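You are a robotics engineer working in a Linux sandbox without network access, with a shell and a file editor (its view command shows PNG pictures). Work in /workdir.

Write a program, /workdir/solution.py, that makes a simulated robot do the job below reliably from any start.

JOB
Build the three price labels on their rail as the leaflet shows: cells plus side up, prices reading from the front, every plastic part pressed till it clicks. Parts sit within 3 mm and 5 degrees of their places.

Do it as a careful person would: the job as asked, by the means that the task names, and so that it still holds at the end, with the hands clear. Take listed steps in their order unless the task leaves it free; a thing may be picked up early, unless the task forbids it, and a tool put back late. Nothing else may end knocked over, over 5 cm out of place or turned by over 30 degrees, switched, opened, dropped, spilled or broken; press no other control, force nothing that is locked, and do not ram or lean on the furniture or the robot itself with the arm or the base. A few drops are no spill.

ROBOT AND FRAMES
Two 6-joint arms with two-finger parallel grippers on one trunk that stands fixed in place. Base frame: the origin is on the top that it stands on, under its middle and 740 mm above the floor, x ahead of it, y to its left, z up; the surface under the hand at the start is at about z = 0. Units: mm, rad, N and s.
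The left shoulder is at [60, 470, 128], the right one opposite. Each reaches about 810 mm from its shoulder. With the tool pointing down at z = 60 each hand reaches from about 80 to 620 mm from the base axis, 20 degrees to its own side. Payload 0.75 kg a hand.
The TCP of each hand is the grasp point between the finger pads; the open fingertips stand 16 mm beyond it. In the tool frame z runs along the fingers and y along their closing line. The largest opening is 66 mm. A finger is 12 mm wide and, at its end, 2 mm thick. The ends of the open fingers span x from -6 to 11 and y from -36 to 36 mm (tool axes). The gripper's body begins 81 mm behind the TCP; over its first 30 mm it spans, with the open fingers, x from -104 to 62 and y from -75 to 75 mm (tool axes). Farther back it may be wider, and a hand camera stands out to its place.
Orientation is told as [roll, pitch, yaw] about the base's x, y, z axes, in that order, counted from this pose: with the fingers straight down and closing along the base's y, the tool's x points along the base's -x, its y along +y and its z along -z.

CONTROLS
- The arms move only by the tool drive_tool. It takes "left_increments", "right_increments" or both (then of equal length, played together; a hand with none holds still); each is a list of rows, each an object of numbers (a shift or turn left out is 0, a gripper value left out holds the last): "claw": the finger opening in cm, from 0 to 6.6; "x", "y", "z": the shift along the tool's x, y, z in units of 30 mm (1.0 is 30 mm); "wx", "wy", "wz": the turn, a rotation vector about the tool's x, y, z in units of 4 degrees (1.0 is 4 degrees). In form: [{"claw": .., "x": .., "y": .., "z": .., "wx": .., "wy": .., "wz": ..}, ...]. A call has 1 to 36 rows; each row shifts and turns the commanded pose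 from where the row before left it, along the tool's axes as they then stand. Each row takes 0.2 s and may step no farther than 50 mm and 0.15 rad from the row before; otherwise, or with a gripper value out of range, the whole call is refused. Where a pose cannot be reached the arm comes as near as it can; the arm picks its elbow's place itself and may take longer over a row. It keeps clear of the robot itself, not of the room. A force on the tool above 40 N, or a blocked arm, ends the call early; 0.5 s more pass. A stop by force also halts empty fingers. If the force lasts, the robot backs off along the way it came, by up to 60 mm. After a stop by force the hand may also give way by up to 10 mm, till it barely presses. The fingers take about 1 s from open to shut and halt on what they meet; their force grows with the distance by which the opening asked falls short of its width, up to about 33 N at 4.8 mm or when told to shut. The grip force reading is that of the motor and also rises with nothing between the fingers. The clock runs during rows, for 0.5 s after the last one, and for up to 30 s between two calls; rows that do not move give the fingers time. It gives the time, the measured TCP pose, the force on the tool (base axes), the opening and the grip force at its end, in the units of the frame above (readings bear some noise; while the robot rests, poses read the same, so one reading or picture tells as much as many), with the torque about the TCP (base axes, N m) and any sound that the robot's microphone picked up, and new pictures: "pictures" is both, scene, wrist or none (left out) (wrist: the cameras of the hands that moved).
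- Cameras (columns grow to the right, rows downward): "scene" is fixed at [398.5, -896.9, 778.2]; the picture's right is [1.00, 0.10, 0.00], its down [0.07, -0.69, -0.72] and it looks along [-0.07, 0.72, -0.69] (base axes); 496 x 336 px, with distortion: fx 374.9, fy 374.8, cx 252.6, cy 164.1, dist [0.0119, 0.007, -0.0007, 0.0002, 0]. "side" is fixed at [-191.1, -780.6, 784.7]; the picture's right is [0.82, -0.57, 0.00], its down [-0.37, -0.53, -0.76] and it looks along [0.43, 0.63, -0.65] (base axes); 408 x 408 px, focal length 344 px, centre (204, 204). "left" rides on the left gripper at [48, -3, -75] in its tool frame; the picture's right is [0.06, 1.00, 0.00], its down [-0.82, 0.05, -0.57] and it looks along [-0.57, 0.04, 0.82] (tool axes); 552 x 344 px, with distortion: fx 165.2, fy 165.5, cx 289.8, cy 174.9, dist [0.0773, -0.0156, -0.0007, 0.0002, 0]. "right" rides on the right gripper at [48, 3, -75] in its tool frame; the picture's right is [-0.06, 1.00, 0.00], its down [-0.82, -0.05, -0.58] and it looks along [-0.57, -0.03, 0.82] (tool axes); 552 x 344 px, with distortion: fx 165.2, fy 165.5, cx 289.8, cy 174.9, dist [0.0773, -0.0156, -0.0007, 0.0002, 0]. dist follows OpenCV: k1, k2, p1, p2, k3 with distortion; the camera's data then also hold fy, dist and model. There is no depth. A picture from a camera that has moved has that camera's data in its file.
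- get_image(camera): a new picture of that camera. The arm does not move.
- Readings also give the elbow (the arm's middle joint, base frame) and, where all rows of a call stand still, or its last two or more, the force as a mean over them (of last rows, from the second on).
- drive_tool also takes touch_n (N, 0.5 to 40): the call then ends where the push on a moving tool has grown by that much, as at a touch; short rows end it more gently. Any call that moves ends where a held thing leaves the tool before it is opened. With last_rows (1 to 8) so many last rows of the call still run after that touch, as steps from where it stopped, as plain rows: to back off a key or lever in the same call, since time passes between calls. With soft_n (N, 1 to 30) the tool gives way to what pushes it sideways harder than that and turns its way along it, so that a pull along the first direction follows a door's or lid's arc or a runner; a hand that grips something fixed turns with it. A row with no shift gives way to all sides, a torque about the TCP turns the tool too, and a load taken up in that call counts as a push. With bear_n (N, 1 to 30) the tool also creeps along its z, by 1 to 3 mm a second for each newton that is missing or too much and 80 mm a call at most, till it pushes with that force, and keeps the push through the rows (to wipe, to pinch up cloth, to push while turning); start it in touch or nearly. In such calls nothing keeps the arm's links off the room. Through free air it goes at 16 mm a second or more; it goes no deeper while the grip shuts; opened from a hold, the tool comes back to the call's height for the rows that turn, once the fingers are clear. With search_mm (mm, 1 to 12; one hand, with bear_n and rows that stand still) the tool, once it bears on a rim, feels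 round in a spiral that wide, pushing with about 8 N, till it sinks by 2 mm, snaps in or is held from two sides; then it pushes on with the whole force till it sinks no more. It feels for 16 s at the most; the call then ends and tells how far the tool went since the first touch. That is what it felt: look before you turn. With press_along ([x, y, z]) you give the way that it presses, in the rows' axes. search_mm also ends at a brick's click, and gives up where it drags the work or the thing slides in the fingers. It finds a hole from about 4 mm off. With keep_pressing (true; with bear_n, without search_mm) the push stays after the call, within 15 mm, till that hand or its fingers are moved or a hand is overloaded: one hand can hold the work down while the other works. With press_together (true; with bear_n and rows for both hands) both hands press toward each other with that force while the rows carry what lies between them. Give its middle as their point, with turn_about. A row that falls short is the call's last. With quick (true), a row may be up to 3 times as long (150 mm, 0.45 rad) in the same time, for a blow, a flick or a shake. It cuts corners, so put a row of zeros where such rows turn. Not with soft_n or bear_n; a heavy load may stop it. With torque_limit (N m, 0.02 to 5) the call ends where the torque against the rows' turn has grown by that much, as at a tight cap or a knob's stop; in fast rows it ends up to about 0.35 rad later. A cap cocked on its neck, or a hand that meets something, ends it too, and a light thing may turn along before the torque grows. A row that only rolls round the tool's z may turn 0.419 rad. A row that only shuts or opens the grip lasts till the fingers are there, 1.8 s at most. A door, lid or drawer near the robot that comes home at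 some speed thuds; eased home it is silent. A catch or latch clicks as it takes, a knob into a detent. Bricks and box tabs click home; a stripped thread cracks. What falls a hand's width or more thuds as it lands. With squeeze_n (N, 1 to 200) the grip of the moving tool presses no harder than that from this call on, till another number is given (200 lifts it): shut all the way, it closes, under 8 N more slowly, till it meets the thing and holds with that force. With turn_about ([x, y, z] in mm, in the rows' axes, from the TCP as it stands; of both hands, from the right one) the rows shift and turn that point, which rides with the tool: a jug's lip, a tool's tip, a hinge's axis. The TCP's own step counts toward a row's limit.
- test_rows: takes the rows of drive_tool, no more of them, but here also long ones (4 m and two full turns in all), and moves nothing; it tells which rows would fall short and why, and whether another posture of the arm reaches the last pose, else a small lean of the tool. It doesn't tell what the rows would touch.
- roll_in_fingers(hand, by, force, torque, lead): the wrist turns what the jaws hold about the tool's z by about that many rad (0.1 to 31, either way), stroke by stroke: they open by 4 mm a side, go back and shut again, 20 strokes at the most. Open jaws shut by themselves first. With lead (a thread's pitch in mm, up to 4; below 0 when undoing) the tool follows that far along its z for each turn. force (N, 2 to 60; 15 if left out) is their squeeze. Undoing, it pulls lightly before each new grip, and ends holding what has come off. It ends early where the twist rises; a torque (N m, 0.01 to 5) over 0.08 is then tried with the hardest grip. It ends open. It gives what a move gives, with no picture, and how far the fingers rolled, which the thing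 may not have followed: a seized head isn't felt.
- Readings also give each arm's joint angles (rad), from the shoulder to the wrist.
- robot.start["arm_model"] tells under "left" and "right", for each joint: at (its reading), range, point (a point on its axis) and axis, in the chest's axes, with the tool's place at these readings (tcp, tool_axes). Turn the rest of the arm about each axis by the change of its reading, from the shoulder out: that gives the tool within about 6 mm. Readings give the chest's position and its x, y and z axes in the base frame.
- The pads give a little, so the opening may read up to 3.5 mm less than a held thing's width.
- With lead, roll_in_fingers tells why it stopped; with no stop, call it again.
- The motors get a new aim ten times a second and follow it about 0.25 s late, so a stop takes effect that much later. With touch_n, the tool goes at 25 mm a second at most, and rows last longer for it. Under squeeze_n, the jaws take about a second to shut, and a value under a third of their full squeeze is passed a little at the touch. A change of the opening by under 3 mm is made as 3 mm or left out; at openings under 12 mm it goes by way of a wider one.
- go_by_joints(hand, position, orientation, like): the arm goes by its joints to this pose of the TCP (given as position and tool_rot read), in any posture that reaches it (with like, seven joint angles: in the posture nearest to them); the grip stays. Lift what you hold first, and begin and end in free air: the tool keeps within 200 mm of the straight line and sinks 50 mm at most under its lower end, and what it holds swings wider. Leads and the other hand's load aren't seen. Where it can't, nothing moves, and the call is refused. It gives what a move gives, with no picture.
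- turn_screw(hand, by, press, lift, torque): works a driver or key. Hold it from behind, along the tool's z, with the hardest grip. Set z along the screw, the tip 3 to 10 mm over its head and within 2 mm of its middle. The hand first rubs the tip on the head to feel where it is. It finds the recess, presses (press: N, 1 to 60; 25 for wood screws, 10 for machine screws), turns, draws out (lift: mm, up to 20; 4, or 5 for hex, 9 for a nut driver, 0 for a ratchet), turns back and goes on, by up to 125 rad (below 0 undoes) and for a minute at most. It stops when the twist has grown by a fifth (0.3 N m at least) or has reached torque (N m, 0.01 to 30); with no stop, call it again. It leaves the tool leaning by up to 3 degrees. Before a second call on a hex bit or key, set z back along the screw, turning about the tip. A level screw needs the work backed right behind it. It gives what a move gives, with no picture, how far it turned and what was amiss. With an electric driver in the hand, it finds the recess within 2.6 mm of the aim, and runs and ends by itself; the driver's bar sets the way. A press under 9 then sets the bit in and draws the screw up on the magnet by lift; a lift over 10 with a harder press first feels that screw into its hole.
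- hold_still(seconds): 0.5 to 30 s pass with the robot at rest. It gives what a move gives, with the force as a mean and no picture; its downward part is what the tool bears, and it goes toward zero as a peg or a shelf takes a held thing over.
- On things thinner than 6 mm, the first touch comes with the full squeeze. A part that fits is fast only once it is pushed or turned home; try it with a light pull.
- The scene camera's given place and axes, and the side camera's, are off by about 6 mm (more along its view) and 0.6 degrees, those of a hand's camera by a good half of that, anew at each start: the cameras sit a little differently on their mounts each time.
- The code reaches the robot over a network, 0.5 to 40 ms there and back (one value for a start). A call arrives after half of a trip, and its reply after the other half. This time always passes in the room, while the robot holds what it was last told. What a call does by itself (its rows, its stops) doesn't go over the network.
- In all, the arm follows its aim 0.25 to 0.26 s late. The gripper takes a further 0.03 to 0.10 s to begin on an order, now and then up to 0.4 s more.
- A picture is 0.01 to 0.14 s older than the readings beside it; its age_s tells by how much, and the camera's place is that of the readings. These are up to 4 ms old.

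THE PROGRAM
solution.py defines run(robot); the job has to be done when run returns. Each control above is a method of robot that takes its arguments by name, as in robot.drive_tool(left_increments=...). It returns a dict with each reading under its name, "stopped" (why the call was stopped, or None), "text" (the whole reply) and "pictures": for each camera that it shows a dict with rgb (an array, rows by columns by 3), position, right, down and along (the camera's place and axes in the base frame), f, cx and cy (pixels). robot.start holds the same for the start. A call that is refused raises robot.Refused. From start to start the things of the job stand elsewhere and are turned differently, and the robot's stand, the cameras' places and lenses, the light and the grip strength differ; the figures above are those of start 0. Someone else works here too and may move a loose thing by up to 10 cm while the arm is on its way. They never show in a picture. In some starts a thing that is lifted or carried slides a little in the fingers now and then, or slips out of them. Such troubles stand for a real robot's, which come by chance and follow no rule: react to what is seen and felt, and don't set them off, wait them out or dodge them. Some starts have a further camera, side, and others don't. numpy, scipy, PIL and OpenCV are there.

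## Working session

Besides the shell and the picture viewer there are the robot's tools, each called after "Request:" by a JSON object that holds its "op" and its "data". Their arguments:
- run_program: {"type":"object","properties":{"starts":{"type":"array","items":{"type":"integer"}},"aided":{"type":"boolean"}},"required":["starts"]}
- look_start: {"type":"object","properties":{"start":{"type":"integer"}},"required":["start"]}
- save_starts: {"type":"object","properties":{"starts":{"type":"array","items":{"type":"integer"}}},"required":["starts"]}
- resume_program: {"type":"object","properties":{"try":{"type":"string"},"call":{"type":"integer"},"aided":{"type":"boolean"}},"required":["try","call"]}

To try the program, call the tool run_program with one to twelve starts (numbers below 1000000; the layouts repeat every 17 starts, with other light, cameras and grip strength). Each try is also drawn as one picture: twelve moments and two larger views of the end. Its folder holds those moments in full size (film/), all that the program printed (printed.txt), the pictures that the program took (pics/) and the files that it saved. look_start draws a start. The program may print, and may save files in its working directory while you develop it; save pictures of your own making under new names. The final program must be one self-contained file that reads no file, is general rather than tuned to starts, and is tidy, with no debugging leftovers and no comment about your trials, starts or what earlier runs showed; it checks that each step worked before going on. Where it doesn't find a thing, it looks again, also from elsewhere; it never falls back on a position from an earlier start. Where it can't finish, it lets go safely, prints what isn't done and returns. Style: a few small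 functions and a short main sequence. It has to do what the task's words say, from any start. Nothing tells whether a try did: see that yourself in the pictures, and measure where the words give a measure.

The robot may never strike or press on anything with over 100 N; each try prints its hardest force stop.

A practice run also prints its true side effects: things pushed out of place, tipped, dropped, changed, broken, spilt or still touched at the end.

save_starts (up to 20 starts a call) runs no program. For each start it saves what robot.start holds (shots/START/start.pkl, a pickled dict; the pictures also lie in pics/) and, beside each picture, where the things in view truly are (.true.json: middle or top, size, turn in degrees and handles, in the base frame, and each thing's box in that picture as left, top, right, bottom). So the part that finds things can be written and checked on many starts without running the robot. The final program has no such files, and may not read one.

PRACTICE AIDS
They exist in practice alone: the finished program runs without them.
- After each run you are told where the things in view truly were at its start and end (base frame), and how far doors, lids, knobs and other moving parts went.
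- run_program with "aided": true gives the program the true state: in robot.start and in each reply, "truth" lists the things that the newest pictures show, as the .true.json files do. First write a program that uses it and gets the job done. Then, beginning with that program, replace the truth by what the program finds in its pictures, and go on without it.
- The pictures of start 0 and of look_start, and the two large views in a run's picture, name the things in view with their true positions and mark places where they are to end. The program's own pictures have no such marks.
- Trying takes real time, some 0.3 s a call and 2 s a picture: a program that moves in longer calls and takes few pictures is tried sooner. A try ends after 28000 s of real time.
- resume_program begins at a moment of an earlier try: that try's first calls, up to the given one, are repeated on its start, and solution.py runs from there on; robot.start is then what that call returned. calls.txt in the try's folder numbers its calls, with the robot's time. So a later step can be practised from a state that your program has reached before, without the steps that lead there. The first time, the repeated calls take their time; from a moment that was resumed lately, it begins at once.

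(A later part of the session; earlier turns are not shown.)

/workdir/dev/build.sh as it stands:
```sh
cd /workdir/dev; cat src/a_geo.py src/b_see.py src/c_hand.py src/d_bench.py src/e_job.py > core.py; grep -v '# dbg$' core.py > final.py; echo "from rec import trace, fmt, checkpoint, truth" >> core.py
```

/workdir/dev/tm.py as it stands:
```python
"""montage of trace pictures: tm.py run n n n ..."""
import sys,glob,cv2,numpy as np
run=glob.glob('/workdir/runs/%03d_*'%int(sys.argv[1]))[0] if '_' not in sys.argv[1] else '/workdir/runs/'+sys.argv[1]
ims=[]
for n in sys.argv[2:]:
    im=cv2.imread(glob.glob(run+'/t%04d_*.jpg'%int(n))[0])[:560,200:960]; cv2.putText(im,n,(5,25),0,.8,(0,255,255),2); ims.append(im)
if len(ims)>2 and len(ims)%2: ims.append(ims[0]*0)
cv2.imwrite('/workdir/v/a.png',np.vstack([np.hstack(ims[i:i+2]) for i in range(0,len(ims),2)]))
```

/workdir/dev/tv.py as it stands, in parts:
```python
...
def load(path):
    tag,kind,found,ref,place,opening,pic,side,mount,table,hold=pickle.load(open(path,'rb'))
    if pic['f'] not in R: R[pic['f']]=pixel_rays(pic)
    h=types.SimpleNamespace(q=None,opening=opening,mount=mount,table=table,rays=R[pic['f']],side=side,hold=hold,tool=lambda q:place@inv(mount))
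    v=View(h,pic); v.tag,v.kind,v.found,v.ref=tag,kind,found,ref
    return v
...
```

Request:
{"op": "run_program", "data": {"starts": [19,20,22,23,24,25,26,27,28,29,30,31]}}

```text
start 19: the program ran to its end; ended at 1062 s after 1054 calls; force stops 0; side effects: none; picture: runs/030_start19/film.png
truly, at the start (base frame, mm): coin cell middle [125.0, -101.0, 19.0], turned -79.0 degrees; coin cell middle [136.0, -156.0, 19.0], turned -54.0 degrees; coin cell middle [147.0, -211.0, 19.0], turned -54.0 degrees; coin cell middle [158.0, -266.0, 19.0], turned -29.0 degrees; coin cell middle [169.0, -321.0, 19.0], turned -29.0 degrees; coin cell middle [180.0, -376.0, 19.0], turned -4.0 degrees; blue label back middle [201.0, 203.0, 9.0], turned -55.0 degrees; blue price display middle [368.0, -348.0, 6.0], turned 103.0 degrees; pink label back middle [312.0, 135.0, 9.0], turned 96.0 degrees; pink price display middle [236.0, -508.0, 6.0], turned -105.0 degrees; orange label back middle [122.0, 28.0, 9.0], turned 92.0 degrees; orange price display middle [468.0, -468.0, 6.0], turned -128.0 degrees; black end cap middle [379.0, -105.0, 9.0], turned -77.0 degrees; black end cap middle [380.0, -226.0, 9.0], turned 38.0 degrees; purple banded wipes roll middle [340.0, 475.0, 51.0], turned 50.0 degrees; green banded wipes roll middle [340.0, 385.0, 51.0], turned -90.0 degrees
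truly, at the end (base frame, mm): coin cell middle [280.0, -43.0, 31.0], turned -79.0 degrees; coin cell middle [280.0, -77.0, 31.0], turned -54.0 degrees; coin cell middle [280.0, -143.0, 31.0], turned -54.0 degrees; coin cell middle [280.0, -177.0, 31.0], turned -29.0 degrees; blue label back middle [280.0, -60.0, 24.0], turned -90.0 degrees; blue price display middle [280.0, -60.0, 34.0], turned -90.0 degrees; pink label back middle [280.0, -160.0, 24.0], turned 90.0 degrees; pink price display middle [280.0, -160.0, 34.0], turned -90.0 degrees; orange label back middle [280.0, -260.0, 24.0], turned 90.0 degrees; orange price display middle [280.0, -260.0, 34.0], turned -90.0 degrees; black end cap middle [280.0, 9.0, 31.0], turned -90.0 degrees; black end cap middle [280.0, -329.0, 31.0], turned 90.0 degrees; purple banded wipes roll middle [340.0, 475.0, 51.0], turned 50.0 degrees; green banded wipes roll middle [340.0, 385.0, 51.0], turned -90.0 degrees; yellow spout cap middle [235.0, 475.0, 7.0], turned -90.0 degrees; yellow banded wipes roll middle [340.0, 565.0, 51.0], turned -20.0 degrees
end cpu 70 ['cell: it is out of reach', 'cell: it is not as it was last seen', 'cell: it is not as it was last seen', 'cell: it is out of reach', 'cell: it is not as it was last seen', 'cell: it is not as it was last seen', 'cell: it is not as it was last seen']

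start 20: the program ran to its end; ended at 997 s after 839 calls; force stops 0; side effects: none; picture: runs/030_start20/film.png
truly, at the start (base frame, mm): coin cell middle [168.0, 28.0, 19.0], turned -91.0 degrees; coin cell middle [167.0, -28.0, 19.0], turned -66.0 degrees; coin cell middle [167.0, -84.0, 19.0], turned -66.0 degrees; coin cell middle [166.0, -140.0, 19.0], turned -41.0 degrees; coin cell middle [166.0, -196.0, 19.0], turned -41.0 degrees; coin cell middle [165.0, -252.0, 19.0], turned -16.0 degrees; blue label back middle [374.0, 264.0, 9.0], turned -170.0 degrees; blue price display middle [415.0, -212.0, 6.0], turned 79.0 degrees; pink label back middle [384.0, 19.0, 9.0], turned 131.0 degrees; pink price display middle [69.0, -304.0, 6.0], turned -134.0 degrees; orange label back middle [157.0, 299.0, 9.0], turned 20.0 degrees; orange price display middle [323.0, -441.0, 6.0], turned 7.0 degrees; black end cap middle [419.0, 113.0, 9.0], turned 86.0 degrees; black end cap middle [443.0, -377.0, 9.0], turned 22.0 degrees; cell holder middle [167.0, -112.0, 8.0], turned -91.0 degrees; price rail leaflet middle [574.0, -41.0, 133.0], turned -89.0 degrees
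truly, at the end (base frame, mm): coin cell middle [280.0, 57.0, 31.0], turned -91.0 degrees; coin cell middle [280.0, 24.0, 31.0], turned -65.0 degrees; coin cell middle [280.0, -44.0, 31.0], turned -65.0 degrees; coin cell middle [280.0, -77.0, 31.0], turned -41.0 degrees; coin cell middle [280.0, -144.0, 31.0], turned -39.0 degrees; coin cell middle [280.0, -177.0, 31.0], turned -15.0 degrees; blue label back middle [280.0, 40.0, 24.0], turned 90.0 degrees; blue price display middle [280.0, 40.0, 34.0], turned -90.0 degrees; pink label back middle [280.0, -60.0, 24.0], turned 90.0 degrees; pink price display middle [280.0, -60.0, 34.0], turned -90.0 degrees; orange label back middle [280.0, -160.0, 24.0], turned -90.0 degrees; orange price display middle [280.0, -160.0, 34.0], turned -90.0 degrees; black end cap middle [280.0, 109.0, 31.0], turned -90.0 degrees; black end cap middle [280.0, -229.0, 31.0], turned 90.0 degrees; green banded wipes roll middle [340.0, 485.0, 51.0], turned -90.0 degrees; purple banded wipes roll middle [340.0, 575.0, 51.0], turned 50.0 degrees
end cpu 53 []

start 22: the program ran to its end; ended at 1054 s after 880 calls; force stops 0; side effects: none; picture: runs/030_start22/film.png
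truly, at the start (base frame, mm): coin cell middle [124.0, 162.0, 19.0], turned -88.0 degrees; coin cell middle [127.0, 106.0, 19.0], turned -63.0 degrees; coin cell middle [129.0, 50.0, 19.0], turned -63.0 degrees; coin cell middle [131.0, -6.0, 19.0], turned -38.0 degrees; coin cell middle [133.0, -61.0, 19.0], turned -38.0 degrees; coin cell middle [135.0, -117.0, 19.0], turned -13.0 degrees; blue label back middle [392.0, 220.0, 9.0], turned 82.0 degrees; blue price display middle [422.0, -281.0, 6.0], turned 27.0 degrees; pink label back middle [525.0, 371.0, 9.0], turned -64.0 degrees; pink price display middle [157.0, -294.0, 6.0], turned -129.0 degrees; orange label back middle [53.0, 268.0, 9.0], turned 48.0 degrees; orange price display middle [394.0, -30.0, 6.0], turned -179.0 degrees; black end cap middle [255.0, 270.0, 9.0], turned 82.0 degrees; black end cap middle [221.0, -385.0, 9.0], turned 160.0 degrees; price rail leaflet middle [570.0, 35.0, 133.0], turned -92.0 degrees; cell holder middle [130.0, 22.0, 8.0], turned -88.0 degrees
truly, at the end (base frame, mm): coin cell middle [280.0, 157.0, 31.0], turned -81.0 degrees; coin cell middle [280.0, 124.0, 31.0], turned -63.0 degrees; coin cell middle [280.0, 57.0, 31.0], turned -62.0 degrees; coin cell middle [280.0, 23.0, 31.0], turned -37.0 degrees; coin cell middle [280.0, -44.0, 31.0], turned -36.0 degrees; coin cell middle [280.0, -77.0, 31.0], turned -12.0 degrees; blue label back middle [280.0, 140.0, 24.0], turned -90.0 degrees; blue price display middle [280.0, 140.0, 34.0], turned -90.0 degrees; pink label back middle [280.0, 40.0, 24.0], turned 90.0 degrees; pink price display middle [280.0, 40.0, 34.0], turned -90.0 degrees; orange label back middle [280.0, -60.0, 24.0], turned 90.0 degrees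; orange price display middle [280.0, -60.0, 34.0], turned -90.0 degrees; black end cap middle [280.0, 209.0, 31.0], turned 90.0 degrees; black end cap middle [280.0, -129.0, 31.0], turned -90.0 degrees; green banded wipes roll middle [340.0, 585.0, 51.0], turned -90.0 degrees; purple spout cap middle [235.0, 585.0, 7.0], turned -90.0 degrees
end cpu 54 []

start 23: the program ran to its end; ended at 1239 s after 1046 calls; force stops 0; side effects: none; picture: runs/030_start23/film.png
truly, at the start (base frame, mm): coin cell middle [265.0, 78.0, 19.0], turned -91.0 degrees; coin cell middle [263.0, 22.0, 19.0], turned -66.0 degrees; coin cell middle [262.0, -34.0, 19.0], turned -66.0 degrees; coin cell middle [260.0, -90.0, 19.0], turned -41.0 degrees; coin cell middle [259.0, -146.0, 19.0], turned -41.0 degrees; coin cell middle [257.0, -202.0, 19.0], turned -16.0 degrees; blue label back middle [230.0, 319.0, 9.0], turned 33.0 degrees; blue price display middle [313.0, -280.0, 6.0], turned 9.0 degrees; pink label back middle [539.0, 383.0, 9.0], turned 18.0 degrees; pink price display middle [231.0, -420.0, 6.0], turned -114.0 degrees; orange label back middle [364.0, 335.0, 9.0], turned 64.0 degrees; orange price display middle [442.0, 31.0, 6.0], turned -88.0 degrees; black end cap middle [184.0, 467.0, 9.0], turned 172.0 degrees; black end cap middle [76.0, -80.0, 9.0], turned -175.0 degrees; cell holder middle [261.0, -62.0, 8.0], turned -91.0 degrees; price rail leaflet middle [612.0, -18.0, 133.0], turned -93.0 degrees
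truly, at the end (base frame, mm): coin cell middle [330.0, 157.0, 31.0], turned -93.0 degrees; coin cell middle [329.0, 124.0, 31.0], turned -63.0 degrees; coin cell middle [329.0, 57.0, 31.0], turned -66.0 degrees; coin cell middle [330.0, 24.0, 31.0], turned -39.0 degrees; blue label back middle [330.0, 140.0, 24.0], turned -90.0 degrees; blue price display middle [330.0, 140.0, 34.0], turned -90.0 degrees; pink label back middle [330.0, 40.0, 24.0], turned -90.0 degrees; pink price display middle [330.0, 40.0, 34.0], turned -90.0 degrees; orange label back middle [330.0, -60.0, 24.0], turned -90.0 degrees; orange price display middle [330.0, -60.0, 34.0], turned -90.0 degrees; black end cap middle [330.0, 209.0, 31.0], turned 90.0 degrees; black end cap middle [330.0, -129.0, 31.0], turned -90.0 degrees; purple spout cap middle [285.0, 585.0, 7.0], turned -90.0 degrees; green banded wipes roll middle [390.0, 585.0, 51.0], turned -90.0 degrees; white post middle [360.0, -690.0, 103.0], turned -90.0 degrees; peg hook middle [250.0, -675.0, 35.0], turned -90.0 degrees
end cpu 64 ['blue display: something is in the way', 'blue display: it is not as it was last seen']

start 24: the program ran to its end; ended at 1532 s after 2108 calls; force stops 0; side effects: none; picture: runs/030_start24/film.png
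truly, at the start (base frame, mm): coin cell middle [178.0, 41.0, 19.0], turned -83.0 degrees; coin cell middle [185.0, -15.0, 19.0], turned -58.0 degrees; coin cell middle [193.0, -70.0, 19.0], turned -58.0 degrees; coin cell middle [200.0, -126.0, 19.0], turned -33.0 degrees; coin cell middle [207.0, -181.0, 19.0], turned -33.0 degrees; coin cell middle [214.0, -237.0, 19.0], turned -8.0 degrees; blue label back middle [375.0, 305.0, 9.0], turned -139.0 degrees; blue price display middle [444.0, -323.0, 6.0], turned 168.0 degrees; pink label back middle [248.0, 163.0, 9.0], turned -176.0 degrees; pink price display middle [326.0, -402.0, 6.0], turned -119.0 degrees; orange label back middle [225.0, 298.0, 9.0], turned -171.0 degrees; orange price display middle [180.0, -578.0, 6.0], turned -150.0 degrees; black end cap middle [527.0, 226.0, 9.0], turned 143.0 degrees; black end cap middle [223.0, -391.0, 9.0], turned 173.0 degrees; price rail leaflet middle [520.0, -46.0, 133.0], turned -94.0 degrees; cell holder middle [196.0, -98.0, 8.0], turned -83.0 degrees
truly, at the end (base frame, mm): coin cell middle [330.0, 7.0, 31.0], turned -82.0 degrees; coin cell middle [329.0, -26.0, 32.0], turned -57.0 degrees; coin cell middle [330.0, -94.0, 31.0], turned -56.0 degrees; coin cell middle [329.0, -126.0, 31.0], turned -33.0 degrees; coin cell middle [330.0, -194.0, 31.0], turned -33.0 degrees; coin cell middle [330.0, -227.0, 31.0], turned -8.0 degrees; blue label back middle [330.0, -10.0, 24.0], turned -90.0 degrees; blue price display middle [330.0, -10.0, 34.0], turned -90.0 degrees; pink label back middle [330.0, -110.0, 24.0], turned -90.0 degrees; pink price display middle [330.0, -110.0, 34.0], turned -90.0 degrees; orange label back middle [330.0, -210.0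, 24.0], turned 90.0 degrees; orange price display middle [180.0, -578.0, 6.0], turned -150.0 degrees; black end cap middle [527.0, 226.0, 9.0], turned 143.0 degrees; black end cap middle [223.0, -391.0, 9.0], turned 173.0 degrees; purple spout cap middle [285.0, 435.0, 7.0], turned -90.0 degrees; green banded wipes roll middle [390.0, 435.0, 51.0], turned -90.0 degrees
end cpu 84 ['orange display: it is out of reach', 'orange display: it is out of reach', 'orange display: it is out of reach', 'orange display: it is out of reach', 'orange display: it is out of reach', 'orange display: it is out of reach', 'orange display: it is out of reach', 'orange display: it is out of reach']

start 25: the program ran to its end; ended at 10 s after 11 calls; force stops 0; side effects: none; picture: runs/030_start25/film.png
truly, at the start (base frame, mm): coin cell middle [250.0, -12.0, 19.0], turned -88.0 degrees; coin cell middle [252.0, -68.0, 19.0], turned -63.0 degrees; coin cell middle [254.0, -124.0, 19.0], turned -63.0 degrees; coin cell middle [256.0, -180.0, 19.0], turned -38.0 degrees; coin cell middle [258.0, -236.0, 19.0], turned -38.0 degrees; coin cell middle [259.0, -292.0, 19.0], turned -13.0 degrees; blue label back middle [201.0, 85.0, 9.0], turned -125.0 degrees; blue price display middle [434.0, -499.0, 6.0], turned 25.0 degrees; pink label back middle [314.0, 106.0, 9.0], turned -60.0 degrees; pink price display middle [124.0, -317.0, 6.0], turned 133.0 degrees; orange label back middle [364.0, 248.0, 9.0], turned -16.0 degrees; orange price display middle [427.0, -188.0, 6.0], turned -116.0 degrees; black end cap middle [422.0, -68.0, 9.0], turned -67.0 degrees; black end cap middle [264.0, -445.0, 9.0], turned 60.0 degrees; cell holder middle [255.0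, -152.0, 8.0], turned -88.0 degrees; price rail leaflet middle [600.0, -119.0, 133.0], turned -87.0 degrees
truly, at the end (base frame, mm): coin cell middle [250.0, -12.0, 19.0], turned -88.0 degrees; coin cell middle [252.0, -68.0, 19.0], turned -63.0 degrees; coin cell middle [254.0, -124.0, 19.0], turned -63.0 degrees; coin cell middle [256.0, -180.0, 19.0], turned -38.0 degrees; coin cell middle [258.0, -236.0, 19.0], turned -38.0 degrees; coin cell middle [259.0, -292.0, 19.0], turned -13.0 degrees; blue label back middle [201.0, 85.0, 9.0], turned -125.0 degrees; blue price display middle [434.0, -499.0, 6.0], turned 25.0 degrees; pink label back middle [314.0, 106.0, 9.0], turned -60.0 degrees; pink price display middle [124.0, -317.0, 6.0], turned 133.0 degrees; orange label back middle [364.0, 248.0, 9.0], turned -16.0 degrees; orange price display middle [427.0, -188.0, 6.0], turned -116.0 degrees; black end cap middle [422.0, -68.0, 9.0], turned -67.0 degrees; black end cap middle [264.0, -445.0, 9.0], turned 60.0 degrees; cell holder middle [255.0, -152.0, 8.0], turned -88.0 degrees; price rail leaflet middle [600.0, -119.0, 133.0], turned -87.0 degrees
CRASH , line 419, in calibrate_mount
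    view = View(self, dict(views[0].pic, rgb=np.percentile([v.rgb for v in views], 75, axis=0)))
                           ~~~~~^^^
IndexError: list index out of range
 cpu 1 ['IndexError: list index out of range']

start 26: the program ran to its end; ended at 980 s after 806 calls; force stops 0; side effects: none; picture: runs/030_start26/film.png
truly, at the start (base frame, mm): coin cell middle [157.0, 20.0, 19.0], turned -78.0 degrees; coin cell middle [168.0, -35.0, 19.0], turned -53.0 degrees; coin cell middle [180.0, -90.0, 19.0], turned -53.0 degrees; coin cell middle [192.0, -145.0, 19.0], turned -28.0 degrees; coin cell middle [203.0, -200.0, 19.0], turned -28.0 degrees; coin cell middle [215.0, -254.0, 19.0], turned -3.0 degrees; blue label back middle [411.0, 56.0, 9.0], turned -84.0 degrees; blue price display middle [353.0, -509.0, 6.0], turned -42.0 degrees; pink label back middle [170.0, 292.0, 9.0], turned 80.0 degrees; pink price display middle [85.0, -308.0, 6.0], turned 92.0 degrees; orange label back middle [165.0, 95.0, 9.0], turned -9.0 degrees; orange price display middle [429.0, -181.0, 6.0], turned -6.0 degrees; black end cap middle [270.0, 253.0, 9.0], turned 49.0 degrees; black end cap middle [447.0, -395.0, 9.0], turned -132.0 degrees; cell holder middle [186.0, -117.0, 8.0], turned -78.0 degrees; price rail leaflet middle [604.0, -137.0, 133.0], turned -91.0 degrees
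truly, at the end (base frame, mm): coin cell middle [329.0, -26.0, 31.0], turned -53.0 degrees; coin cell middle [330.0, -193.0, 31.0], turned -33.0 degrees; coin cell middle [330.0, -226.0, 31.0], turned -4.0 degrees; blue label back middle [330.0, -10.0, 24.0], turned -90.0 degrees; blue price display middle [330.0, -10.0, 34.0], turned -90.0 degrees; pink label back middle [330.0, -110.0, 24.0], turned -90.0 degrees; pink price display middle [330.0, -110.0, 34.0], turned -90.0 degrees; orange label back middle [330.0, -210.0, 24.0], turned 90.0 degrees; orange price display middle [330.0, -210.0, 34.0], turned -90.0 degrees; black end cap middle [330.0, 59.0, 31.0], turned 90.0 degrees; black end cap middle [330.0, -279.0, 31.0], turned -90.0 degrees; purple spout cap middle [285.0, 435.0, 7.0], turned -90.0 degrees; yellow spout cap middle [285.0, 525.0, 7.0], turned -90.0 degrees; green banded wipes roll middle [390.0, 435.0, 51.0], turned -90.0 degrees; purple banded wipes roll middle [390.0, 525.0, 51.0], turned 50.0 degrees; green spout cap middle [285.0, 615.0, 7.0], turned -90.0 degrees
end cpu 53 []

start 27: the program ran to its end; ended at 823 s after 734 calls; force stops 8, the hardest at 60 N; side effects: none; picture: runs/030_start27/film.png
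truly, at the start (base frame, mm): coin cell middle [173.0, 38.0, 19.0], turned -72.0 degrees; coin cell middle [190.0, -15.0, 19.0], turned -47.0 degrees; coin cell middle [208.0, -68.0, 19.0], turned -47.0 degrees; coin cell middle [225.0, -122.0, 19.0], turned -22.0 degrees; coin cell middle [242.0, -175.0, 19.0], turned -22.0 degrees; coin cell middle [259.0, -228.0, 19.0], turned 3.0 degrees; blue label back middle [438.0, 112.0, 9.0], turned -78.0 degrees; blue price display middle [262.0, -459.0, 6.0], turned 43.0 degrees; pink label back middle [203.0, 310.0, 9.0], turned 26.0 degrees; pink price display middle [342.0, -332.0, 6.0], turned 165.0 degrees; orange label back middle [560.0, 250.0, 9.0], turned -120.0 degrees; orange price display middle [560.0, -344.0, 6.0], turned 84.0 degrees; black end cap middle [389.0, 308.0, 9.0], turned 104.0 degrees; black end cap middle [409.0, -18.0, 9.0], turned -36.0 degrees; cell holder middle [216.0, -95.0, 8.0], turned -72.0 degrees; price rail leaflet middle [608.0, -42.0, 133.0], turned -91.0 degrees
truly, at the end (base frame, mm): coin cell middle [210.0, 40.0, 3.0], turned -60.0 degrees; coin cell middle [330.0, 107.0, 31.0], turned -11.0 degrees; coin cell middle [330.0, 74.0, 31.0], turned -47.0 degrees; coin cell middle [330.0, 7.0, 31.0], turned -22.0 degrees; coin cell middle [273.0, -155.0, 3.0], turned -30.0 degrees; coin cell middle [261.0, -220.0, 19.0], turned 3.0 degrees; blue label back middle [330.0, 90.0, 24.0], turned 90.0 degrees; blue price display middle [262.0, -459.0, 6.0], turned 43.0 degrees; pink label back middle [330.0, -10.0, 24.0], turned -90.0 degrees; pink price display middle [342.0, -332.0, 6.0], turned 165.0 degrees; orange label back middle [330.0, -110.0, 24.0], turned -90.0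 degrees; orange price display middle [560.0, -344.0, 6.0], turned 84.0 degrees; black end cap middle [389.0, 308.0, 9.0], turned 104.0 degrees; black end cap middle [409.0, -18.0, 9.0], turned -36.0 degrees; purple spout cap middle [285.0, 535.0, 7.0], turned -90.0 degrees; green banded wipes roll middle [390.0, 535.0, 51.0], turned -90.0 degrees
end cpu 45 ['cell: stopped in row 3 (left hand): the held thing left the tool; the ', 'cell: it is not as it was last seen', 'cell: it is not held well', 'cell: stopped in row 3 (left hand): the held thing left the tool; the ', 'cell: it is not as it was last seen', 'cell: something is in the way', 'cell: something is in the way', 'cell: something is in the way']

start 28: the program ran to its end; ended at 1101 s after 925 calls; force stops 0; side effects: none; picture: runs/030_start28/film.png
truly, at the start (base frame, mm): coin cell middle [125.0, 24.0, 19.0], turned -78.0 degrees; coin cell middle [137.0, -31.0, 19.0], turned -53.0 degrees; coin cell middle [148.0, -86.0, 19.0], turned -53.0 degrees; coin cell middle [159.0, -141.0, 19.0], turned -28.0 degrees; coin cell middle [171.0, -195.0, 19.0], turned -28.0 degrees; coin cell middle [182.0, -250.0, 19.0], turned -3.0 degrees; blue label back middle [299.0, 148.0, 9.0], turned 178.0 degrees; blue price display middle [147.0, -631.0, 6.0], turned 159.0 degrees; pink label back middle [416.0, 42.0, 9.0], turned 78.0 degrees; pink price display middle [418.0, -279.0, 6.0], turned 66.0 degrees; orange label back middle [354.0, 239.0, 9.0], turned -152.0 degrees; orange price display middle [264.0, -479.0, 6.0], turned 97.0 degrees; black end cap middle [36.0, 84.0, 9.0], turned 63.0 degrees; black end cap middle [361.0, -405.0, 9.0], turned -94.0 degrees; cell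 holder middle [154.0, -113.0, 8.0], turned -78.0 degrees; price rail leaflet middle [577.0, -177.0, 133.0], turned -90.0 degrees
truly, at the end (base frame, mm): coin cell middle [280.0, -43.0, 31.0], turned -78.0 degrees; coin cell middle [280.0, -77.0, 31.0], turned -55.0 degrees; coin cell middle [280.0, -143.0, 31.0], turned -53.0 degrees; coin cell middle [280.0, -177.0, 31.0], turned -29.0 degrees; coin cell middle [280.0, -243.0, 31.0], turned -29.0 degrees; coin cell middle [280.0, -276.0, 31.0], turned -3.0 degrees; blue label back middle [280.0, -60.0, 24.0], turned 90.0 degrees; blue price display middle [280.0, -60.0, 34.0], turned -90.0 degrees; pink label back middle [280.0, -160.0, 24.0], turned 90.0 degrees; pink price display middle [280.0, -160.0, 34.0], turned -90.0 degrees; orange label back middle [280.0, -260.0, 24.0], turned -90.0 degrees; orange price display middle [280.0, -260.0, 34.0], turned -90.0 degrees; black end cap middle [280.0, -329.0, 31.0], turned 90.0 degrees; black end cap middle [280.0, 9.0, 31.0], turned -90.0 degrees; purple banded wipes roll middle [340.0, 475.0, 51.0], turned 50.0 degrees; green banded wipes roll middle [340.0, 385.0, 51.0], turned -90.0 degrees
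end cpu 54 []

start 29: the program ran to its end; ended at 1315 s after 1116 calls; force stops 0; side effects: none; picture: runs/030_start29/film.png
truly, at the start (base frame, mm): coin cell middle [157.0, 71.0, 19.0], turned -102.0 degrees; coin cell middle [146.0, 16.0, 19.0], turned -77.0 degrees; coin cell middle [134.0, -39.0, 19.0], turned -77.0 degrees; coin cell middle [123.0, -93.0, 19.0], turned -52.0 degrees; coin cell middle [112.0, -148.0, 19.0], turned -52.0 degrees; coin cell middle [100.0, -203.0, 19.0], turned -27.0 degrees; blue label back middle [336.0, -77.0, 9.0], turned -75.0 degrees; blue price display middle [355.0, -459.0, 6.0], turned 13.0 degrees; pink label back middle [185.0, 186.0, 9.0], turned -146.0 degrees; pink price display middle [346.0, -351.0, 6.0], turned 8.0 degrees; orange label back middle [293.0, 283.0, 9.0], turned -94.0 degrees; orange price display middle [360.0, -218.0, 6.0], turned 0.0 degrees; black end cap middle [174.0, 291.0, 9.0], turned 174.0 degrees; black end cap middle [186.0, -514.0, 9.0], turned -37.0 degrees; price rail leaflet middle [529.0, -123.0, 133.0], turned -89.0 degrees; cell holder middle [129.0, -66.0, 8.0], turned -102.0 degrees
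truly, at the end (base frame, mm): coin cell middle [230.0, 7.0, 31.0], turned -102.0 degrees; coin cell middle [230.0, -26.0, 31.0], turned -78.0 degrees; coin cell middle [230.0, -94.0, 31.0], turned -77.0 degrees; coin cell middle [230.0, -127.0, 31.0], turned -53.0 degrees; coin cell middle [122.0, -172.0, 12.0], turned -88.0 degrees; coin cell middle [85.0, -185.0, 8.0], turned -51.0 degrees; blue label back middle [230.0, -10.0, 24.0], turned -90.0 degrees; blue price display middle [355.0, -459.0, 6.0], turned 13.0 degrees; pink label back middle [230.0, -110.0, 24.0], turned -90.0 degrees; pink price display middle [346.0, -351.0, 6.0], turned 8.0 degrees; orange label back middle [230.0, -210.0, 24.0], turned -90.0 degrees; orange price display middle [360.0, -218.0, 6.0], turned 0.0 degrees; black end cap middle [174.0, 291.0, 9.0], turned 174.0 degrees; black end cap middle [186.0, -514.0, 9.0], turned -37.0 degrees; green banded wipes roll middle [290.0, 435.0, 51.0], turned -90.0 degrees; purple banded wipes roll middle [290.0, 525.0, 51.0], turned 50.0 degrees
end cpu 72 ['orange back: it is not as it was last seen', 'cell: something is in the way', 'cell: it is not as it was last seen', 'cell: it is not held well', 'cell: it is not as it was last seen', 'cell: it is not as it was last seen', 'cell: it is not as it was last seen', 'cell: it is not as it was last seen']

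start 30: the program ran to its end; ended at 1145 s after 948 calls; force stops 0; side effects: none; picture: runs/030_start30/film.png
truly, at the start (base frame, mm): coin cell middle [126.0, 112.0, 19.0], turned -68.0 degrees; coin cell middle [147.0, 60.0, 19.0], turned -43.0 degrees; coin cell middle [167.0, 8.0, 19.0], turned -43.0 degrees; coin cell middle [188.0, -44.0, 19.0], turned -18.0 degrees; coin cell middle [209.0, -96.0, 19.0], turned -18.0 degrees; coin cell middle [230.0, -148.0, 19.0], turned 7.0 degrees; blue label back middle [456.0, 315.0, 9.0], turned 147.0 degrees; blue price display middle [328.0, -423.0, 6.0], turned 41.0 degrees; pink label back middle [134.0, 267.0, 9.0], turned -157.0 degrees; pink price display middle [232.0, -297.0, 6.0], turned 35.0 degrees; orange label back middle [464.0, 135.0, 9.0], turned -119.0 degrees; orange price display middle [452.0, -177.0, 6.0], turned -2.0 degrees; black end cap middle [67.0, 166.0, 9.0], turned -11.0 degrees; black end cap middle [568.0, -352.0, 9.0], turned 55.0 degrees; cell holder middle [178.0, -18.0, 8.0], turned -68.0 degrees; green banded wipes roll middle [390.0, 535.0, 51.0], turned -90.0 degrees
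truly, at the end (base frame, mm): coin cell middle [330.0, 107.0, 31.0], turned -69.0 degrees; coin cell middle [330.0, 74.0, 31.0], turned -34.0 degrees; coin cell middle [330.0, 7.0, 31.0], turned -43.0 degrees; coin cell middle [330.0, -26.0, 31.0], turned -17.0 degrees; coin cell middle [330.0, -94.0, 31.0], turned -16.0 degrees; coin cell middle [330.0, -127.0, 31.0], turned 8.0 degrees; blue label back middle [330.0, 90.0, 24.0], turned 90.0 degrees; blue price display middle [330.0, 90.0, 34.0], turned -90.0 degrees; pink label back middle [330.0, -10.0, 24.0], turned 90.0 degrees; pink price display middle [330.0, -10.0, 34.0], turned -90.0 degrees; orange label back middle [330.0, -110.0, 24.0], turned 90.0 degrees; orange price display middle [330.0, -110.0, 34.0], turned -90.0 degrees; black end cap middle [330.0, 159.0, 31.0], turned -90.0 degrees; black end cap middle [330.0, -179.0, 31.0], turned -90.0 degrees; purple spout cap middle [285.0, 535.0, 7.0], turned -90.0 degrees; green banded wipes roll middle [390.0, 535.0, 51.0], turned -90.0 degrees
end cpu 55 ['blue display: it is not as it was last seen']

start 31: the program ran to its end; ended at 1545 s after 2037 calls; force stops 0; side effects: none; picture: runs/030_start31/film.png
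truly, at the start (base frame, mm): coin cell middle [267.0, 203.0, 19.0], turned -95.0 degrees; coin cell middle [261.0, 148.0, 19.0], turned -70.0 degrees; coin cell middle [256.0, 92.0, 19.0], turned -70.0 degrees; coin cell middle [251.0, 36.0, 19.0], turned -45.0 degrees; coin cell middle [246.0, -20.0, 19.0], turned -45.0 degrees; coin cell middle [241.0, -75.0, 19.0], turned -20.0 degrees; blue label back middle [428.0, 297.0, 9.0], turned 59.0 degrees; blue price display middle [551.0, -375.0, 6.0], turned -144.0 degrees; pink label back middle [457.0, 165.0, 9.0], turned -163.0 degrees; pink price display middle [217.0, -441.0, 6.0], turned 114.0 degrees; orange label back middle [247.0, 335.0, 9.0], turned 85.0 degrees; orange price display middle [345.0, -270.0, 6.0], turned 23.0 degrees; black end cap middle [130.0, 111.0, 9.0], turned -155.0 degrees; black end cap middle [427.0, -120.0, 9.0], turned 88.0 degrees; cell holder middle [254.0, 64.0, 8.0], turned -95.0 degrees; price rail leaflet middle [626.0, -34.0, 133.0], turned -89.0 degrees
truly, at the end (base frame, mm): coin cell middle [330.0, 107.0, 31.0], turned -97.0 degrees; coin cell middle [330.0, 74.0, 31.0], turned -72.0 degrees; coin cell middle [330.0, 7.0, 31.0], turned -71.0 degrees; coin cell middle [330.0, -27.0, 31.0], turned -45.0 degrees; coin cell middle [330.0, -94.0, 31.0], turned -51.0 degrees; coin cell middle [330.0, -127.0, 31.0], turned -16.0 degrees; blue label back middle [330.0, 90.0, 24.0], turned 90.0 degrees; blue price display middle [330.0, 90.0, 34.0], turned -90.0 degrees; pink label back middle [330.0, -10.0, 24.0], turned -90.0 degrees; pink price display middle [217.0, -441.0, 6.0], turned 114.0 degrees; orange label back middle [330.0, -110.0, 24.0], turned -90.0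 degrees; orange price display middle [345.0, -270.0, 6.0], turned 23.0 degrees; black end cap middle [130.0, 111.0, 9.0], turned -155.0 degrees; black end cap middle [427.0, -120.0, 9.0], turned 88.0 degrees; purple spout cap middle [285.0, 535.0, 7.0], turned -90.0 degrees; green banded wipes roll middle [390.0, 535.0, 51.0], turned -90.0 degrees
end cpu 87 ['blue back: it is not as it was last seen', 'pink display: it is out of reach', 'pink display: it is out of reach', 'pink display: it is out of reach', 'pink display: it is out of reach', 'pink display: it is out of reach', 'pink display: it is out of reach', 'pink display: it is out of reach']
```

```bash
cd /workdir
cut -c1-250 runs/030_start25/out.txt | head -30; cat runs/030_start25/calls.txt | cut -c1-200 | head -20; python - <<'E'
import pickle
st,log=pickle.load(open('/workdir/runs/030_start25/log.pkl','rb'))
for n,kw,r in log[:11]: print(n,[(k,len(v) if isinstance(v,list) else v) for k,v in kw.items()], r.get('left_position'), r['text'][:300] if n=='test_rows' else '')
print(st['left_joint angles'],st['left_position'],st['right_joint angles'],st['right_position'])
E
```

```text
Traceback (most recent call last):
  File "/workdir/dev/stub.py", line 9, in go
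    try: core.run(R); res='end'
         ~~~~~~~~^^^
  File "/workdir/dev/core.py", line 986, in run
    while todo and install(bench, *todo[0]):
                   ~~~~~~~^^^^^^^^^^^^^^^^^
  File "/workdir/dev/core.py", line 958, in install
    hand, goal = take(bench, kind, seat)
                 ~~~~^^^^^^^^^^^^^^^^^^^
  File "/workdir/dev/core.py", line 841, in take
    bench.survey()
    ~~~~~~~~~~~~^^
  File "/workdir/dev/core.py", line 701, in survey
    views = [view for hand in self.hands for view in self.scan(hand)]
                                                     ~~~~~~~~~^^^^^^
  File "/workdir/dev/core.py", line 690, in scan
    if not hand.sightings and hand.calibrate_mount(views):
                              ~~~~~~~~~~~~~~~~~~~~^^^^^^^
  File "/workdir/dev/core.py", line 419, in calibrate_mount
    view = View(self, dict(views[0].pic, rgb=np.percentile([v.rgb for v in views], 75, axis=0)))
                           ~~~~~^^^
IndexError: list index out of range
1 0.9 s go_by_joints
2 1.7 s go_by_joints
3 1.8 s test_rows
4 3.7 s drive_tool
5 4.4 s go_by_joints
6 5.2 s go_by_joints
7 6.1 s go_by_joints
8 6.9 s go_by_joints
9 7.9 s go_by_joints
10 8.9 s go_by_joints
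11 9.9 s go_by_joints
go_by_joints [('hand', 'left'), ('position', 3), ('orientation', 3), ('like', 7)] [288.5, -7.6, 214.2] 
go_by_joints [('hand', 'right'), ('position', 3), ('orientation', 3), ('like', 7)] [288.5, -7.6, 214.2] 
test_rows [('right_increments', 30)] None every row is in reach
drive_tool [('right_increments', 7)] [288.1, -7.2, 215.4] 
go_by_joints [('hand', 'left'), ('position', 3), ('orientation', 3), ('like', 7)] [288.0, -6.9, 216.2] 
go_by_joints [('hand', 'left'), ('position', 3), ('orientation', 3), ('like', 7)] [287.7, -6.1, 218.0] 
go_by_joints [('hand', 'left'), ('position', 3), ('orientation', 3), ('like', 7)] [287.5, -5.7, 218.0] 
go_by_joints [('hand', 'left'), ('position', 3), ('orientation', 3), ('like', 7)] [287.3, -5.0, 220.0] 
go_by_joints [('hand', 'left'), ('position', 3), ('orientation', 3), ('like', 7)] [287.2, -4.9, 219.6] 
go_by_joints [('hand', 'left'), ('position', 3), ('orientation', 3), ('like', 7)] [287.3, -5.1, 219.6] 
go_by_joints [('hand', 'left'), ('position', 3), ('orientation', 3), ('like', 7)] [287.3, -5.1, 219.5] 
[1.126, 0.887, 0.0, 0.188, 0.0, 2.087, 1.117] [288.2, -8.2, 214.5] [0.286, -0.291, 0.0, 1.836, 0.0, 1.618, 0.284] [316.0, -394.9, 241.0]
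```

```bash
cd /workdir; grep -v CHECKP runs/030_start27/out.txt | sed -n '24,200p' | sed 's/ rail \[.*\]/ rail/; s/  */ /g' | cut -c1-230
```

```text
 plan orange back left [3.14 0.3 ] seat 4.0
 untracked [ 1.02 4.79 -1.2 0.05 0.02 0.41] 0.5359712230215827 False
 #208 sight l 1 [-11.26 12.54 -0.73 -0.08 -0.3 0.5 ] 0.54/149 w66.0 norail 0.00/0
 #210 sight l 1 [ 0.12 -0.28 0.04 0.17 0.28 0. ] 0.88/245 w66.0 norail 0.00/0
 #218 hold l 1 [ 0.25 0.05 0.56 0.46 -0.29 -0.07] 0.95/250 w49.0 norail 0.00/0
 #222 hold l 1 [-0.06 -0.12 -0.02 -0.35 -0.16 -0.04] 0.93/246 w49.0 rail 0.88/567
 #230 hold l 1 [ 0.03 0.04 0.03 0.14 -0.08 0.05] 0.95/250 w49.0 rail 0.92/540
 lowered 2.3 [ 0.14 -0.01 2.27 0.04 -0.56 0.11] [-3.4, 5.9, 1.3]
 #251 drive_tool heard: snap
 pressed True [ 0.2 0.18 -0.42 0.12 -0.39 0.04] [2.0, -4.7, 20.2]
 #255 seat l 1 [-0.05 -0.13 -0.4 -0.3 0.21 0.01] 0.90/250 w66.0 rail 0.91/833
 plan cell left [3.14 0. ] seat 0.1
 untracked [-6.15 0.49 0.23 0.01 -0.01 -0. ] 0.5625 False
 #263 sight l 4 [-15.49 -8.55 2.11 0.02 0.01 0. ] 0.56/27 w66.0 rail 0.91/643
 #265 sight l 1 [-0.1 -0.14 0.43 0. 0. 0. ] 1.00/48 w66.0 rail 0.86/396
 #269 drive_tool stopped in row 3 (left hand): the held thing left the tool; the commanded pose is now the measured one
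cell: stopped in row 3 (left hand): the held thing left the tool; the commanded pose is now the measured one
 plan cell left [3.14 0.15] seat 0.7
 untracked [ 0.33 -2.13 0.02 0. -0. -0. ] 0.75 False
 #281 sight l 2 [ 16.86 -51.19 17.49 0. 0. 0. ] 0.75/36 w66.0 rail 0.93/495
cell: it is not as it was last seen
 plan cell left [ 3.14 -0.15] seat 0.7
 #289 sight l 1 [-0.03 -0.12 0.21 0. 0. 0. ] 1.00/48 w66.0 rail 0.94/468
 #291 sight l 1 [ 0.23 -0.08 -0.14 0. 0. 0. ] 1.00/48 w66.0 rail 0.92/309
 #296 hold l 1 [ 0.14 9.48 -0.66 4.42 0.01 -0. ] 0.74/25 w0.0 rail 0.91/402
cell: it is not held well
 plan cell left [3.14 0. ] seat 2.1
 untracked [ 4.05 2.14 -0.11 -0. 0. -0. ] 0.625 False
 #307 sight l 3 [ 1.68 -5.81 16.52 0. 0. 0. ] 0.62/30 w66.0 rail 0.93/406
 #309 sight l 1 [0.04 0.34 0.87 0. 0. 0. ] 1.00/48 w66.0 rail 0.93/295
 #314 drive_tool stopped in row 3 (left hand): the held thing left the tool; the commanded pose is now the measured one
cell: stopped in row 3 (left hand): the held thing left the tool; the commanded pose is now the measured one
 plan cell left [ 3.14 -0.3 ] seat 2.1
 untracked [-4.34 0.58 -0.08 -0.01 -0.02 -0. ] 0.6458333333333334 False
 #326 sight l 4 [ 12.62 -43.88 16.68 0. 0. 0. ] 0.65/31 w65.7 rail 0.95/378
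cell: it is not as it was last seen
 plan cell left [ 3.14 -0.15] seat 2.8
 #334 sight l 1 [0.17 0.51 1.1 0. 0. 0. ] 1.00/48 w65.7 rail 0.87/624
 #336 sight l 1 [ 0.11 -0.05 -0.65 0. 0. 0. ] 1.00/48 w65.7 rail 0.88/504
cell: something is in the way
 plan cell left [3.14 0.15] seat 2.8
 #356 sight l 1 [-0.01 -0.38 -0.72 0. 0. 0. ] 1.00/48 w65.7 rail 0.89/661
 #358 sight l 1 [ 0.07 0.08 -0.25 0. 0. 0. ] 1.00/48 w65.7 rail 0.93/517
cell: something is in the way
 plan cell left [3.14 0. ] seat 4.1
 #378 sight l 1 [-0.11 -0.11 0.08 0. 0. 0. ] 1.00/48 w65.7 rail 0.86/602
 #380 sight l 1 [ 0.07 0.02 -0.21 0. 0. 0. ] 1.00/48 w65.7 rail 0.89/478
cell: something is in the way
 plan cell left [ 3.14 -0.3 ] seat 4.1
 #400 sight l 1 [-0.11 0.64 1.25 0. 0. 0. ] 1.00/48 w65.7 rail 0.88/548
 #402 sight l 1 [ 0.06 0.13 -0.34 0. 0. 0. ] 1.00/48 w65.7 rail 0.91/490
 #417 hold l 1 [ 0.03 0.31 -0.23 -0.11 0.03 0. ] 1.00/31 w22.6 rail 0.88/335
 #421 hold l 1 [-0.11 1.76 0.78 -6.9 -0.01 -0. ] 1.00/29 w22.6 rail 0.90/878
 #434 hold l 1 [-0.02 0.05 0.16 -1.32 0.01 -0. ] 0.96/27 w22.6 rail 0.84/768
 lowered 1.7 [-0.46 -1.37 3.74 -9.15 0.76 -0.1 ] [-4.4, 6.0, 11.1]
 pressed [-0.24 1.1 2.77 -7.58 0.28 -0.25] [0.7, -2.0, 11.7]
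 pressed [-0.21 3.07 0.95 -5.96 0.32 -0.27] [0.9, -1.3, 14.4]
 #479 seat l 1 [ 0.5 0.23 0.05 -0.34 0.01 -0. ] 1.00/48 w66.0 rail 0.90/1085
 plan cell left [3.14 0. ] seat 0.5
 #487 sight l 1 [-2.05 -3.23 0.63 0. 0. 0. ] 1.00/48 w66.0 rail 0.90/458
 #489 sight l 1 [0.11 0.09 0.13 0. 0. 0. ] 1.00/48 w66.0 rail 0.91/363
 #496 hold l 1 [ 0.09 1.19 0.01 -1.26 0.02 -0. ] 0.94/29 w22.9 rail 0.91/397
 #500 hold l 1 [ 0.09 -0.09 0. -0.19 0.04 0. ] 0.84/26 w22.9 rail 0.85/848
 #506 hold l 1 [-0.05 0.2 -0.01 1.03 0. -0. ] 1.00/31 w22.9 rail 0.89/787
 lowered 1.3 [-0.28 -1.67 3.27 -8.99 0.54 -0. ] [-3.6, 3.8, 9.5]
 pressed [-0.53 1.68 1.25 -7.68 0.25 -0.1 ] [1.2, -4.7, 9.0]
 #533 seat l 1 [-0.32 0.15 0.05 -0.3 0.01 0. ] 1.00/48 w65.4 rail 0.91/1086
 plan cell right [0. 0.] seat 0.4
 #544 sight r 1 [-1.47 -4.17 0.85 0. 0. 0. ] 1.00/48 w66.0 rail 0.83/875
 #546 sight r 1 [-0.03 -0.4 0.57 0. 0. 0. ] 1.00/48 w66.0 rail 0.78/786
 #553 hold r 1 [ 0.01 -0.89 0.01 1.14 0.01 -0. ] 0.81/25 w22.9 rail 0.82/379
 #557 hold r 1 [-0.23 0.4 -0. -0.14 -0.07 0. ] 0.84/26 w22.9 rail 0.86/575
 #562 hold r 1 [ 0.18 -0.59 0.01 0.06 0.04 -0. ] 0.84/26 w22.9 rail 0.84/493
 lowered 1.9 [ 0.31 1.24 3.95 9.26 0.4 -0.19] [-1.6, -2.9, 5.1]
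 pressed [-0.39 -2.24 1.78 7.94 0.36 0.23] [3.1, 6.6, 13.3]
 pressed [-0.32 -2.34 1.73 7.12 0.14 0.19] [1.2, 3.7, 12.3]
 pressed [-0.06 -2.42 1.73 6.65 -0.44 0.24] [6.7, 13.1, 10.5]
 #604 seat r 1 [ 0.21 -0.24 0.05 0.3 0.02 0. ] 1.00/48 w66.0 rail 0.91/763
 plan cell right [0. 0.] seat 0.1
 #612 sight r 1 [-0.59 -3.95 0.49 0. 0. 0. ] 1.00/48 w66.0 rail 0.85/1126
 #614 sight r 1 [-0.16 -0.31 0.39 0. 0. 0. ] 1.00/48 w66.0 rail 0.78/926
 #620 drive_tool stopped in row 3 (right hand): the held thing left the tool; the commanded pose is now the measured one
cell: stopped in row 3 (right hand): the held thing left the tool; the commanded pose is now the measured one
 plan cell right [ 0. -0.15] seat 0.8
 untracked [ 1.47 2.41 0.15 -0.02 0. 0. ] 0.5833333333333334 False
 #632 sight r 1 [31.42 7.99 -0.01 0. 0. 0. ] 0.58/28 w66.0 rail 0.81/1018
cell: it is not as it was last seen
 plan cell right [0. 0.15] seat 1.1
 #640 sight r 1 [ 0.3 0.21 -0.17 0. 0. 0. ] 1.00/48 w66.0 rail 0.83/1121
 #642 sight r 1 [-0.02 -0. -0.17 0. 0. 0. ] 1.00/48 w66.0 rail 0.86/773
 #644 drive_tool stops so far: 1, the hardest at 42 N | stopped in row 5 (right hand): the force on the tool passed its limit at 42 N (the readings are from after the stop); the commanded pose is now the measured one
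 #645 go_by_joints stops so far: 1, the hardest at 42 N
cell: stopped in row 5 (right hand): the force on the tool passed its limit at 42 N (the readings are from after the stop); the commanded pose is now the measured one
 plan cell right [3.14 0. ] seat 1.2
 #650 go_by_joints stops so far: 1, the hardest at 42 N
 #652 drive_tool stops so far: 1, the hardest at 42 N
 #653 drive_tool stops so far: 1, the hardest at 42 N
 #653 sight r 1 [0.14 0.21 0.09 0. 0. 0. ] 1.00/48 w66.0 rail 0.85/249
 #654 drive_tool stops so far: 1, the hardest at 42 N
 #655 drive_tool stops so far: 1, the hardest at 42 N
 #655 sight r 1 [ 0.01 -0.01 0.07 0. 0. 0. ] 1.00/48 w66.0 rail 0.78/192
 #656 drive_tool stops so far: 1, the hardest at 42 N
 #657 drive_tool stops so far: 2, the hardest at 46 N | stopped in row 5 (right hand): the force on the tool passed its limit at 46 N (the readings are from after the stop); the commanded pose is now the measured one
 #658 go_by_joints stops so far: 2, the hardest at 46 N
cell: stopped in row 5 (right hand): the force on the tool passed its limit at 46 N (the readings are from after the stop); the commanded pose is now the measured one
 plan cell right [3.14 0.15] seat 1.8
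 #663 go_by_joints stops so far: 2, the hardest at 46 N
 #665 drive_tool stops so far: 2, the hardest at 46 N
 #666 drive_tool stops so far: 2, the hardest at 46 N
 #666 sight r 1 [ 0.42 4.91 -0.19 0. 0. 0. ] 1.00/48 w66.0 rail 0.90/278
 #667 drive_tool stops so far: 2, the hardest at 46 N
 #668 drive_tool stops so far: 2, the hardest at 46 N
 #668 sight r 1 [-0.05 -0. 0.04 0. 0. 0. ] 1.00/48 w66.0 rail 0.82/213
 #669 drive_tool stops so far: 2, the hardest at 46 N
 #670 drive_tool stops so far: 3, the hardest at 46 N | stopped in row 5 (right hand): the force on the tool passed its limit at 43 N (the readings are from after the stop); the commanded pose is now the measured one
 #671 go_by_joints stops so far: 3, the hardest at 46 N
cell: stopped in row 5 (right hand): the force on the tool passed its limit at 43 N (the readings are from after the stop); the commanded pose is now the measured one
 plan cell right [ 3.14 -0.15] seat 1.9
 #676 go_by_joints stops so far: 3, the hardest at 46 N
 #678 drive_tool stops so far: 3, the hardest at 46 N
 #679 drive_tool stops so far: 3, the hardest at 46 N
 #679 sight r 1 [-0.11 8.44 -0.24 0. 0. 0. ] 1.00/48 w66.0 rail 0.83/233
 #680 drive_tool stops so far: 3, the hardest at 46 N
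 #681 drive_tool stops so far: 3, the hardest at 46 N
 #681 sight r 1 [0.03 0.29 0.46 0. 0. 0. ] 0.96/46 w65.1 rail 0.79/201
 #682 drive_tool stops so far: 4, the hardest at 55 N | stopped in row 5 (right hand): the force on the tool passed its limit at 55 N (the readings are from after the stop); the commanded pose is now the measured one
 #683 go_by_joints stops so far: 4, the hardest at 55 N
cell: stopped in row 5 (right hand): the force on the tool passed its limit at 55 N (the readings are from after the stop); the commanded pose is now the measured one
 plan cell right [0. 0.] seat 2.1
 #688 go_by_joints stops so far: 4, the hardest at 55 N
 #690 drive_tool stops so far: 4, the hardest at 55 N
 #691 drive_tool stops so far: 4, the hardest at 55 N
 #691 sight r 1 [ 0.03 -0.45 -0.1 0. 0. 0. ] 1.00/48 w66.0 rail 0.85/1206
 #692 drive_tool stops so far: 4, the hardest at 55 N
 #693 drive_tool stops so far: 4, the hardest at 55 N
 #693 sight r 1 [-0. -0.12 -0.01 0. 0. 0. ] 1.00/48 w65.7 rail 0.84/1086
 #694 drive_tool stops so far: 5, the hardest at 58 N | stopped in row 5 (right hand): the force on the tool passed its limit at 58 N (the readings are from after the stop); the commanded pose is now the measured one
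 #695 go_by_joints stops so far: 5, the hardest at 58 N
cell: stopped in row 5 (right hand): the force on the tool passed its limit at 58 N (the readings are from after the stop); the commanded pose is now the measured one
 plan cell right [ 0. -0.3] seat 2.2
 #700 go_by_joints stops so far: 5, the hardest at 58 N
 #702 drive_tool stops so far: 5, the hardest at 58 N
 #703 drive_tool stops so far: 5, the hardest at 58 N
 #703 sight r 1 [ 0.01 -0.09 0.06 0. 0. 0. ] 1.00/48 w66.0 rail 0.84/1160
 #704 drive_tool stops so far: 5, the hardest at 58 N
 #705 drive_tool stops so far: 5, the hardest at 58 N
 #705 sight r 1 [-0.08 -0.44 0.36 0. 0. 0. ] 1.00/48 w65.7 rail 0.81/967
 #706 drive_tool stops so far: 6, the hardest at 60 N | stopped in row 5 (right hand): the force on the tool passed its limit at 60 N (the readings are from after the stop); the commanded pose is now the measured one
 #707 go_by_joints stops so far: 6, the hardest at 60 N
cell: stopped in row 5 (right hand): the force on the tool passed its limit at 60 N (the readings are from after the stop); the commanded pose is now the measured one
 plan cell right [ 0. -0.15] seat 2.8
 #712 go_by_joints stops so far: 6, the hardest at 60 N
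 #714 drive_tool stops so far: 6, the hardest at 60 N
 #715 drive_tool stops so far: 6, the hardest at 60 N
 #715 sight r 1 [0.04 0.25 0.58 0. 0. 0. ] 1.00/48 w66.0 rail 0.85/1211
 #716 drive_tool stops so far: 6, the hardest at 60 N
 #717 drive_tool stops so far: 6, the hardest at 60 N
 #717 sight r 1 [ 0.03 0. -0.51 0. 0. 0. ] 1.00/48 w65.7 rail 0.83/1105
 #718 drive_tool stops so far: 7, the hardest at 60 N | stopped in row 5 (right hand): the force on the tool passed its limit at 48 N (the readings are from after the stop); the commanded pose is now the measured one
 #719 go_by_joints stops so far: 7, the hardest at 60 N
cell: stopped in row 5 (right hand): the force on the tool passed its limit at 48 N (the readings are from after the stop); the commanded pose is now the measured one
 plan cell right [0. 0.15] seat 3.1
 #724 go_by_joints stops so far: 7, the hardest at 60 N
 #726 drive_tool stops so far: 7, the hardest at 60 N
 #727 drive_tool stops so far: 7, the hardest at 60 N
 #727 sight r 1 [-0.03 0.44 -0.32 0. 0. 0. ] 1.00/48 w66.0 rail 0.85/1181
 #728 drive_tool stops so far: 7, the hardest at 60 N
 #729 drive_tool stops so far: 7, the hardest at 60 N
 #729 sight r 1 [-0.09 -0. 0.09 0. 0. 0. ] 1.00/48 w65.4 rail 0.89/927
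 #730 drive_tool stops so far: 8, the hardest at 60 N | stopped in row 5 (right hand): the force on the tool passed its limit at 52 N (the readings are from after the stop); the commanded pose is now the measured one
 #731 go_by_joints stops so far: 8, the hardest at 60 N
cell: stopped in row 5 (right hand): the force on the tool passed its limit at 52 N (the readings are from after the stop); the commanded pose is now the measured one
 #732 go_by_joints stops so far: 8, the hardest at 60 N
 #734 drive_tool stops so far: 8, the hardest at 60 N
Not done: cell at -16 mm along the rail
Not done: cell at -84 mm along the rail
Not done: cell at -116 mm along the rail
```

```bash
cd /workdir; python dev/tm.py 030_start27 265 281 291 326 336 642
```

```text
(no output)
```

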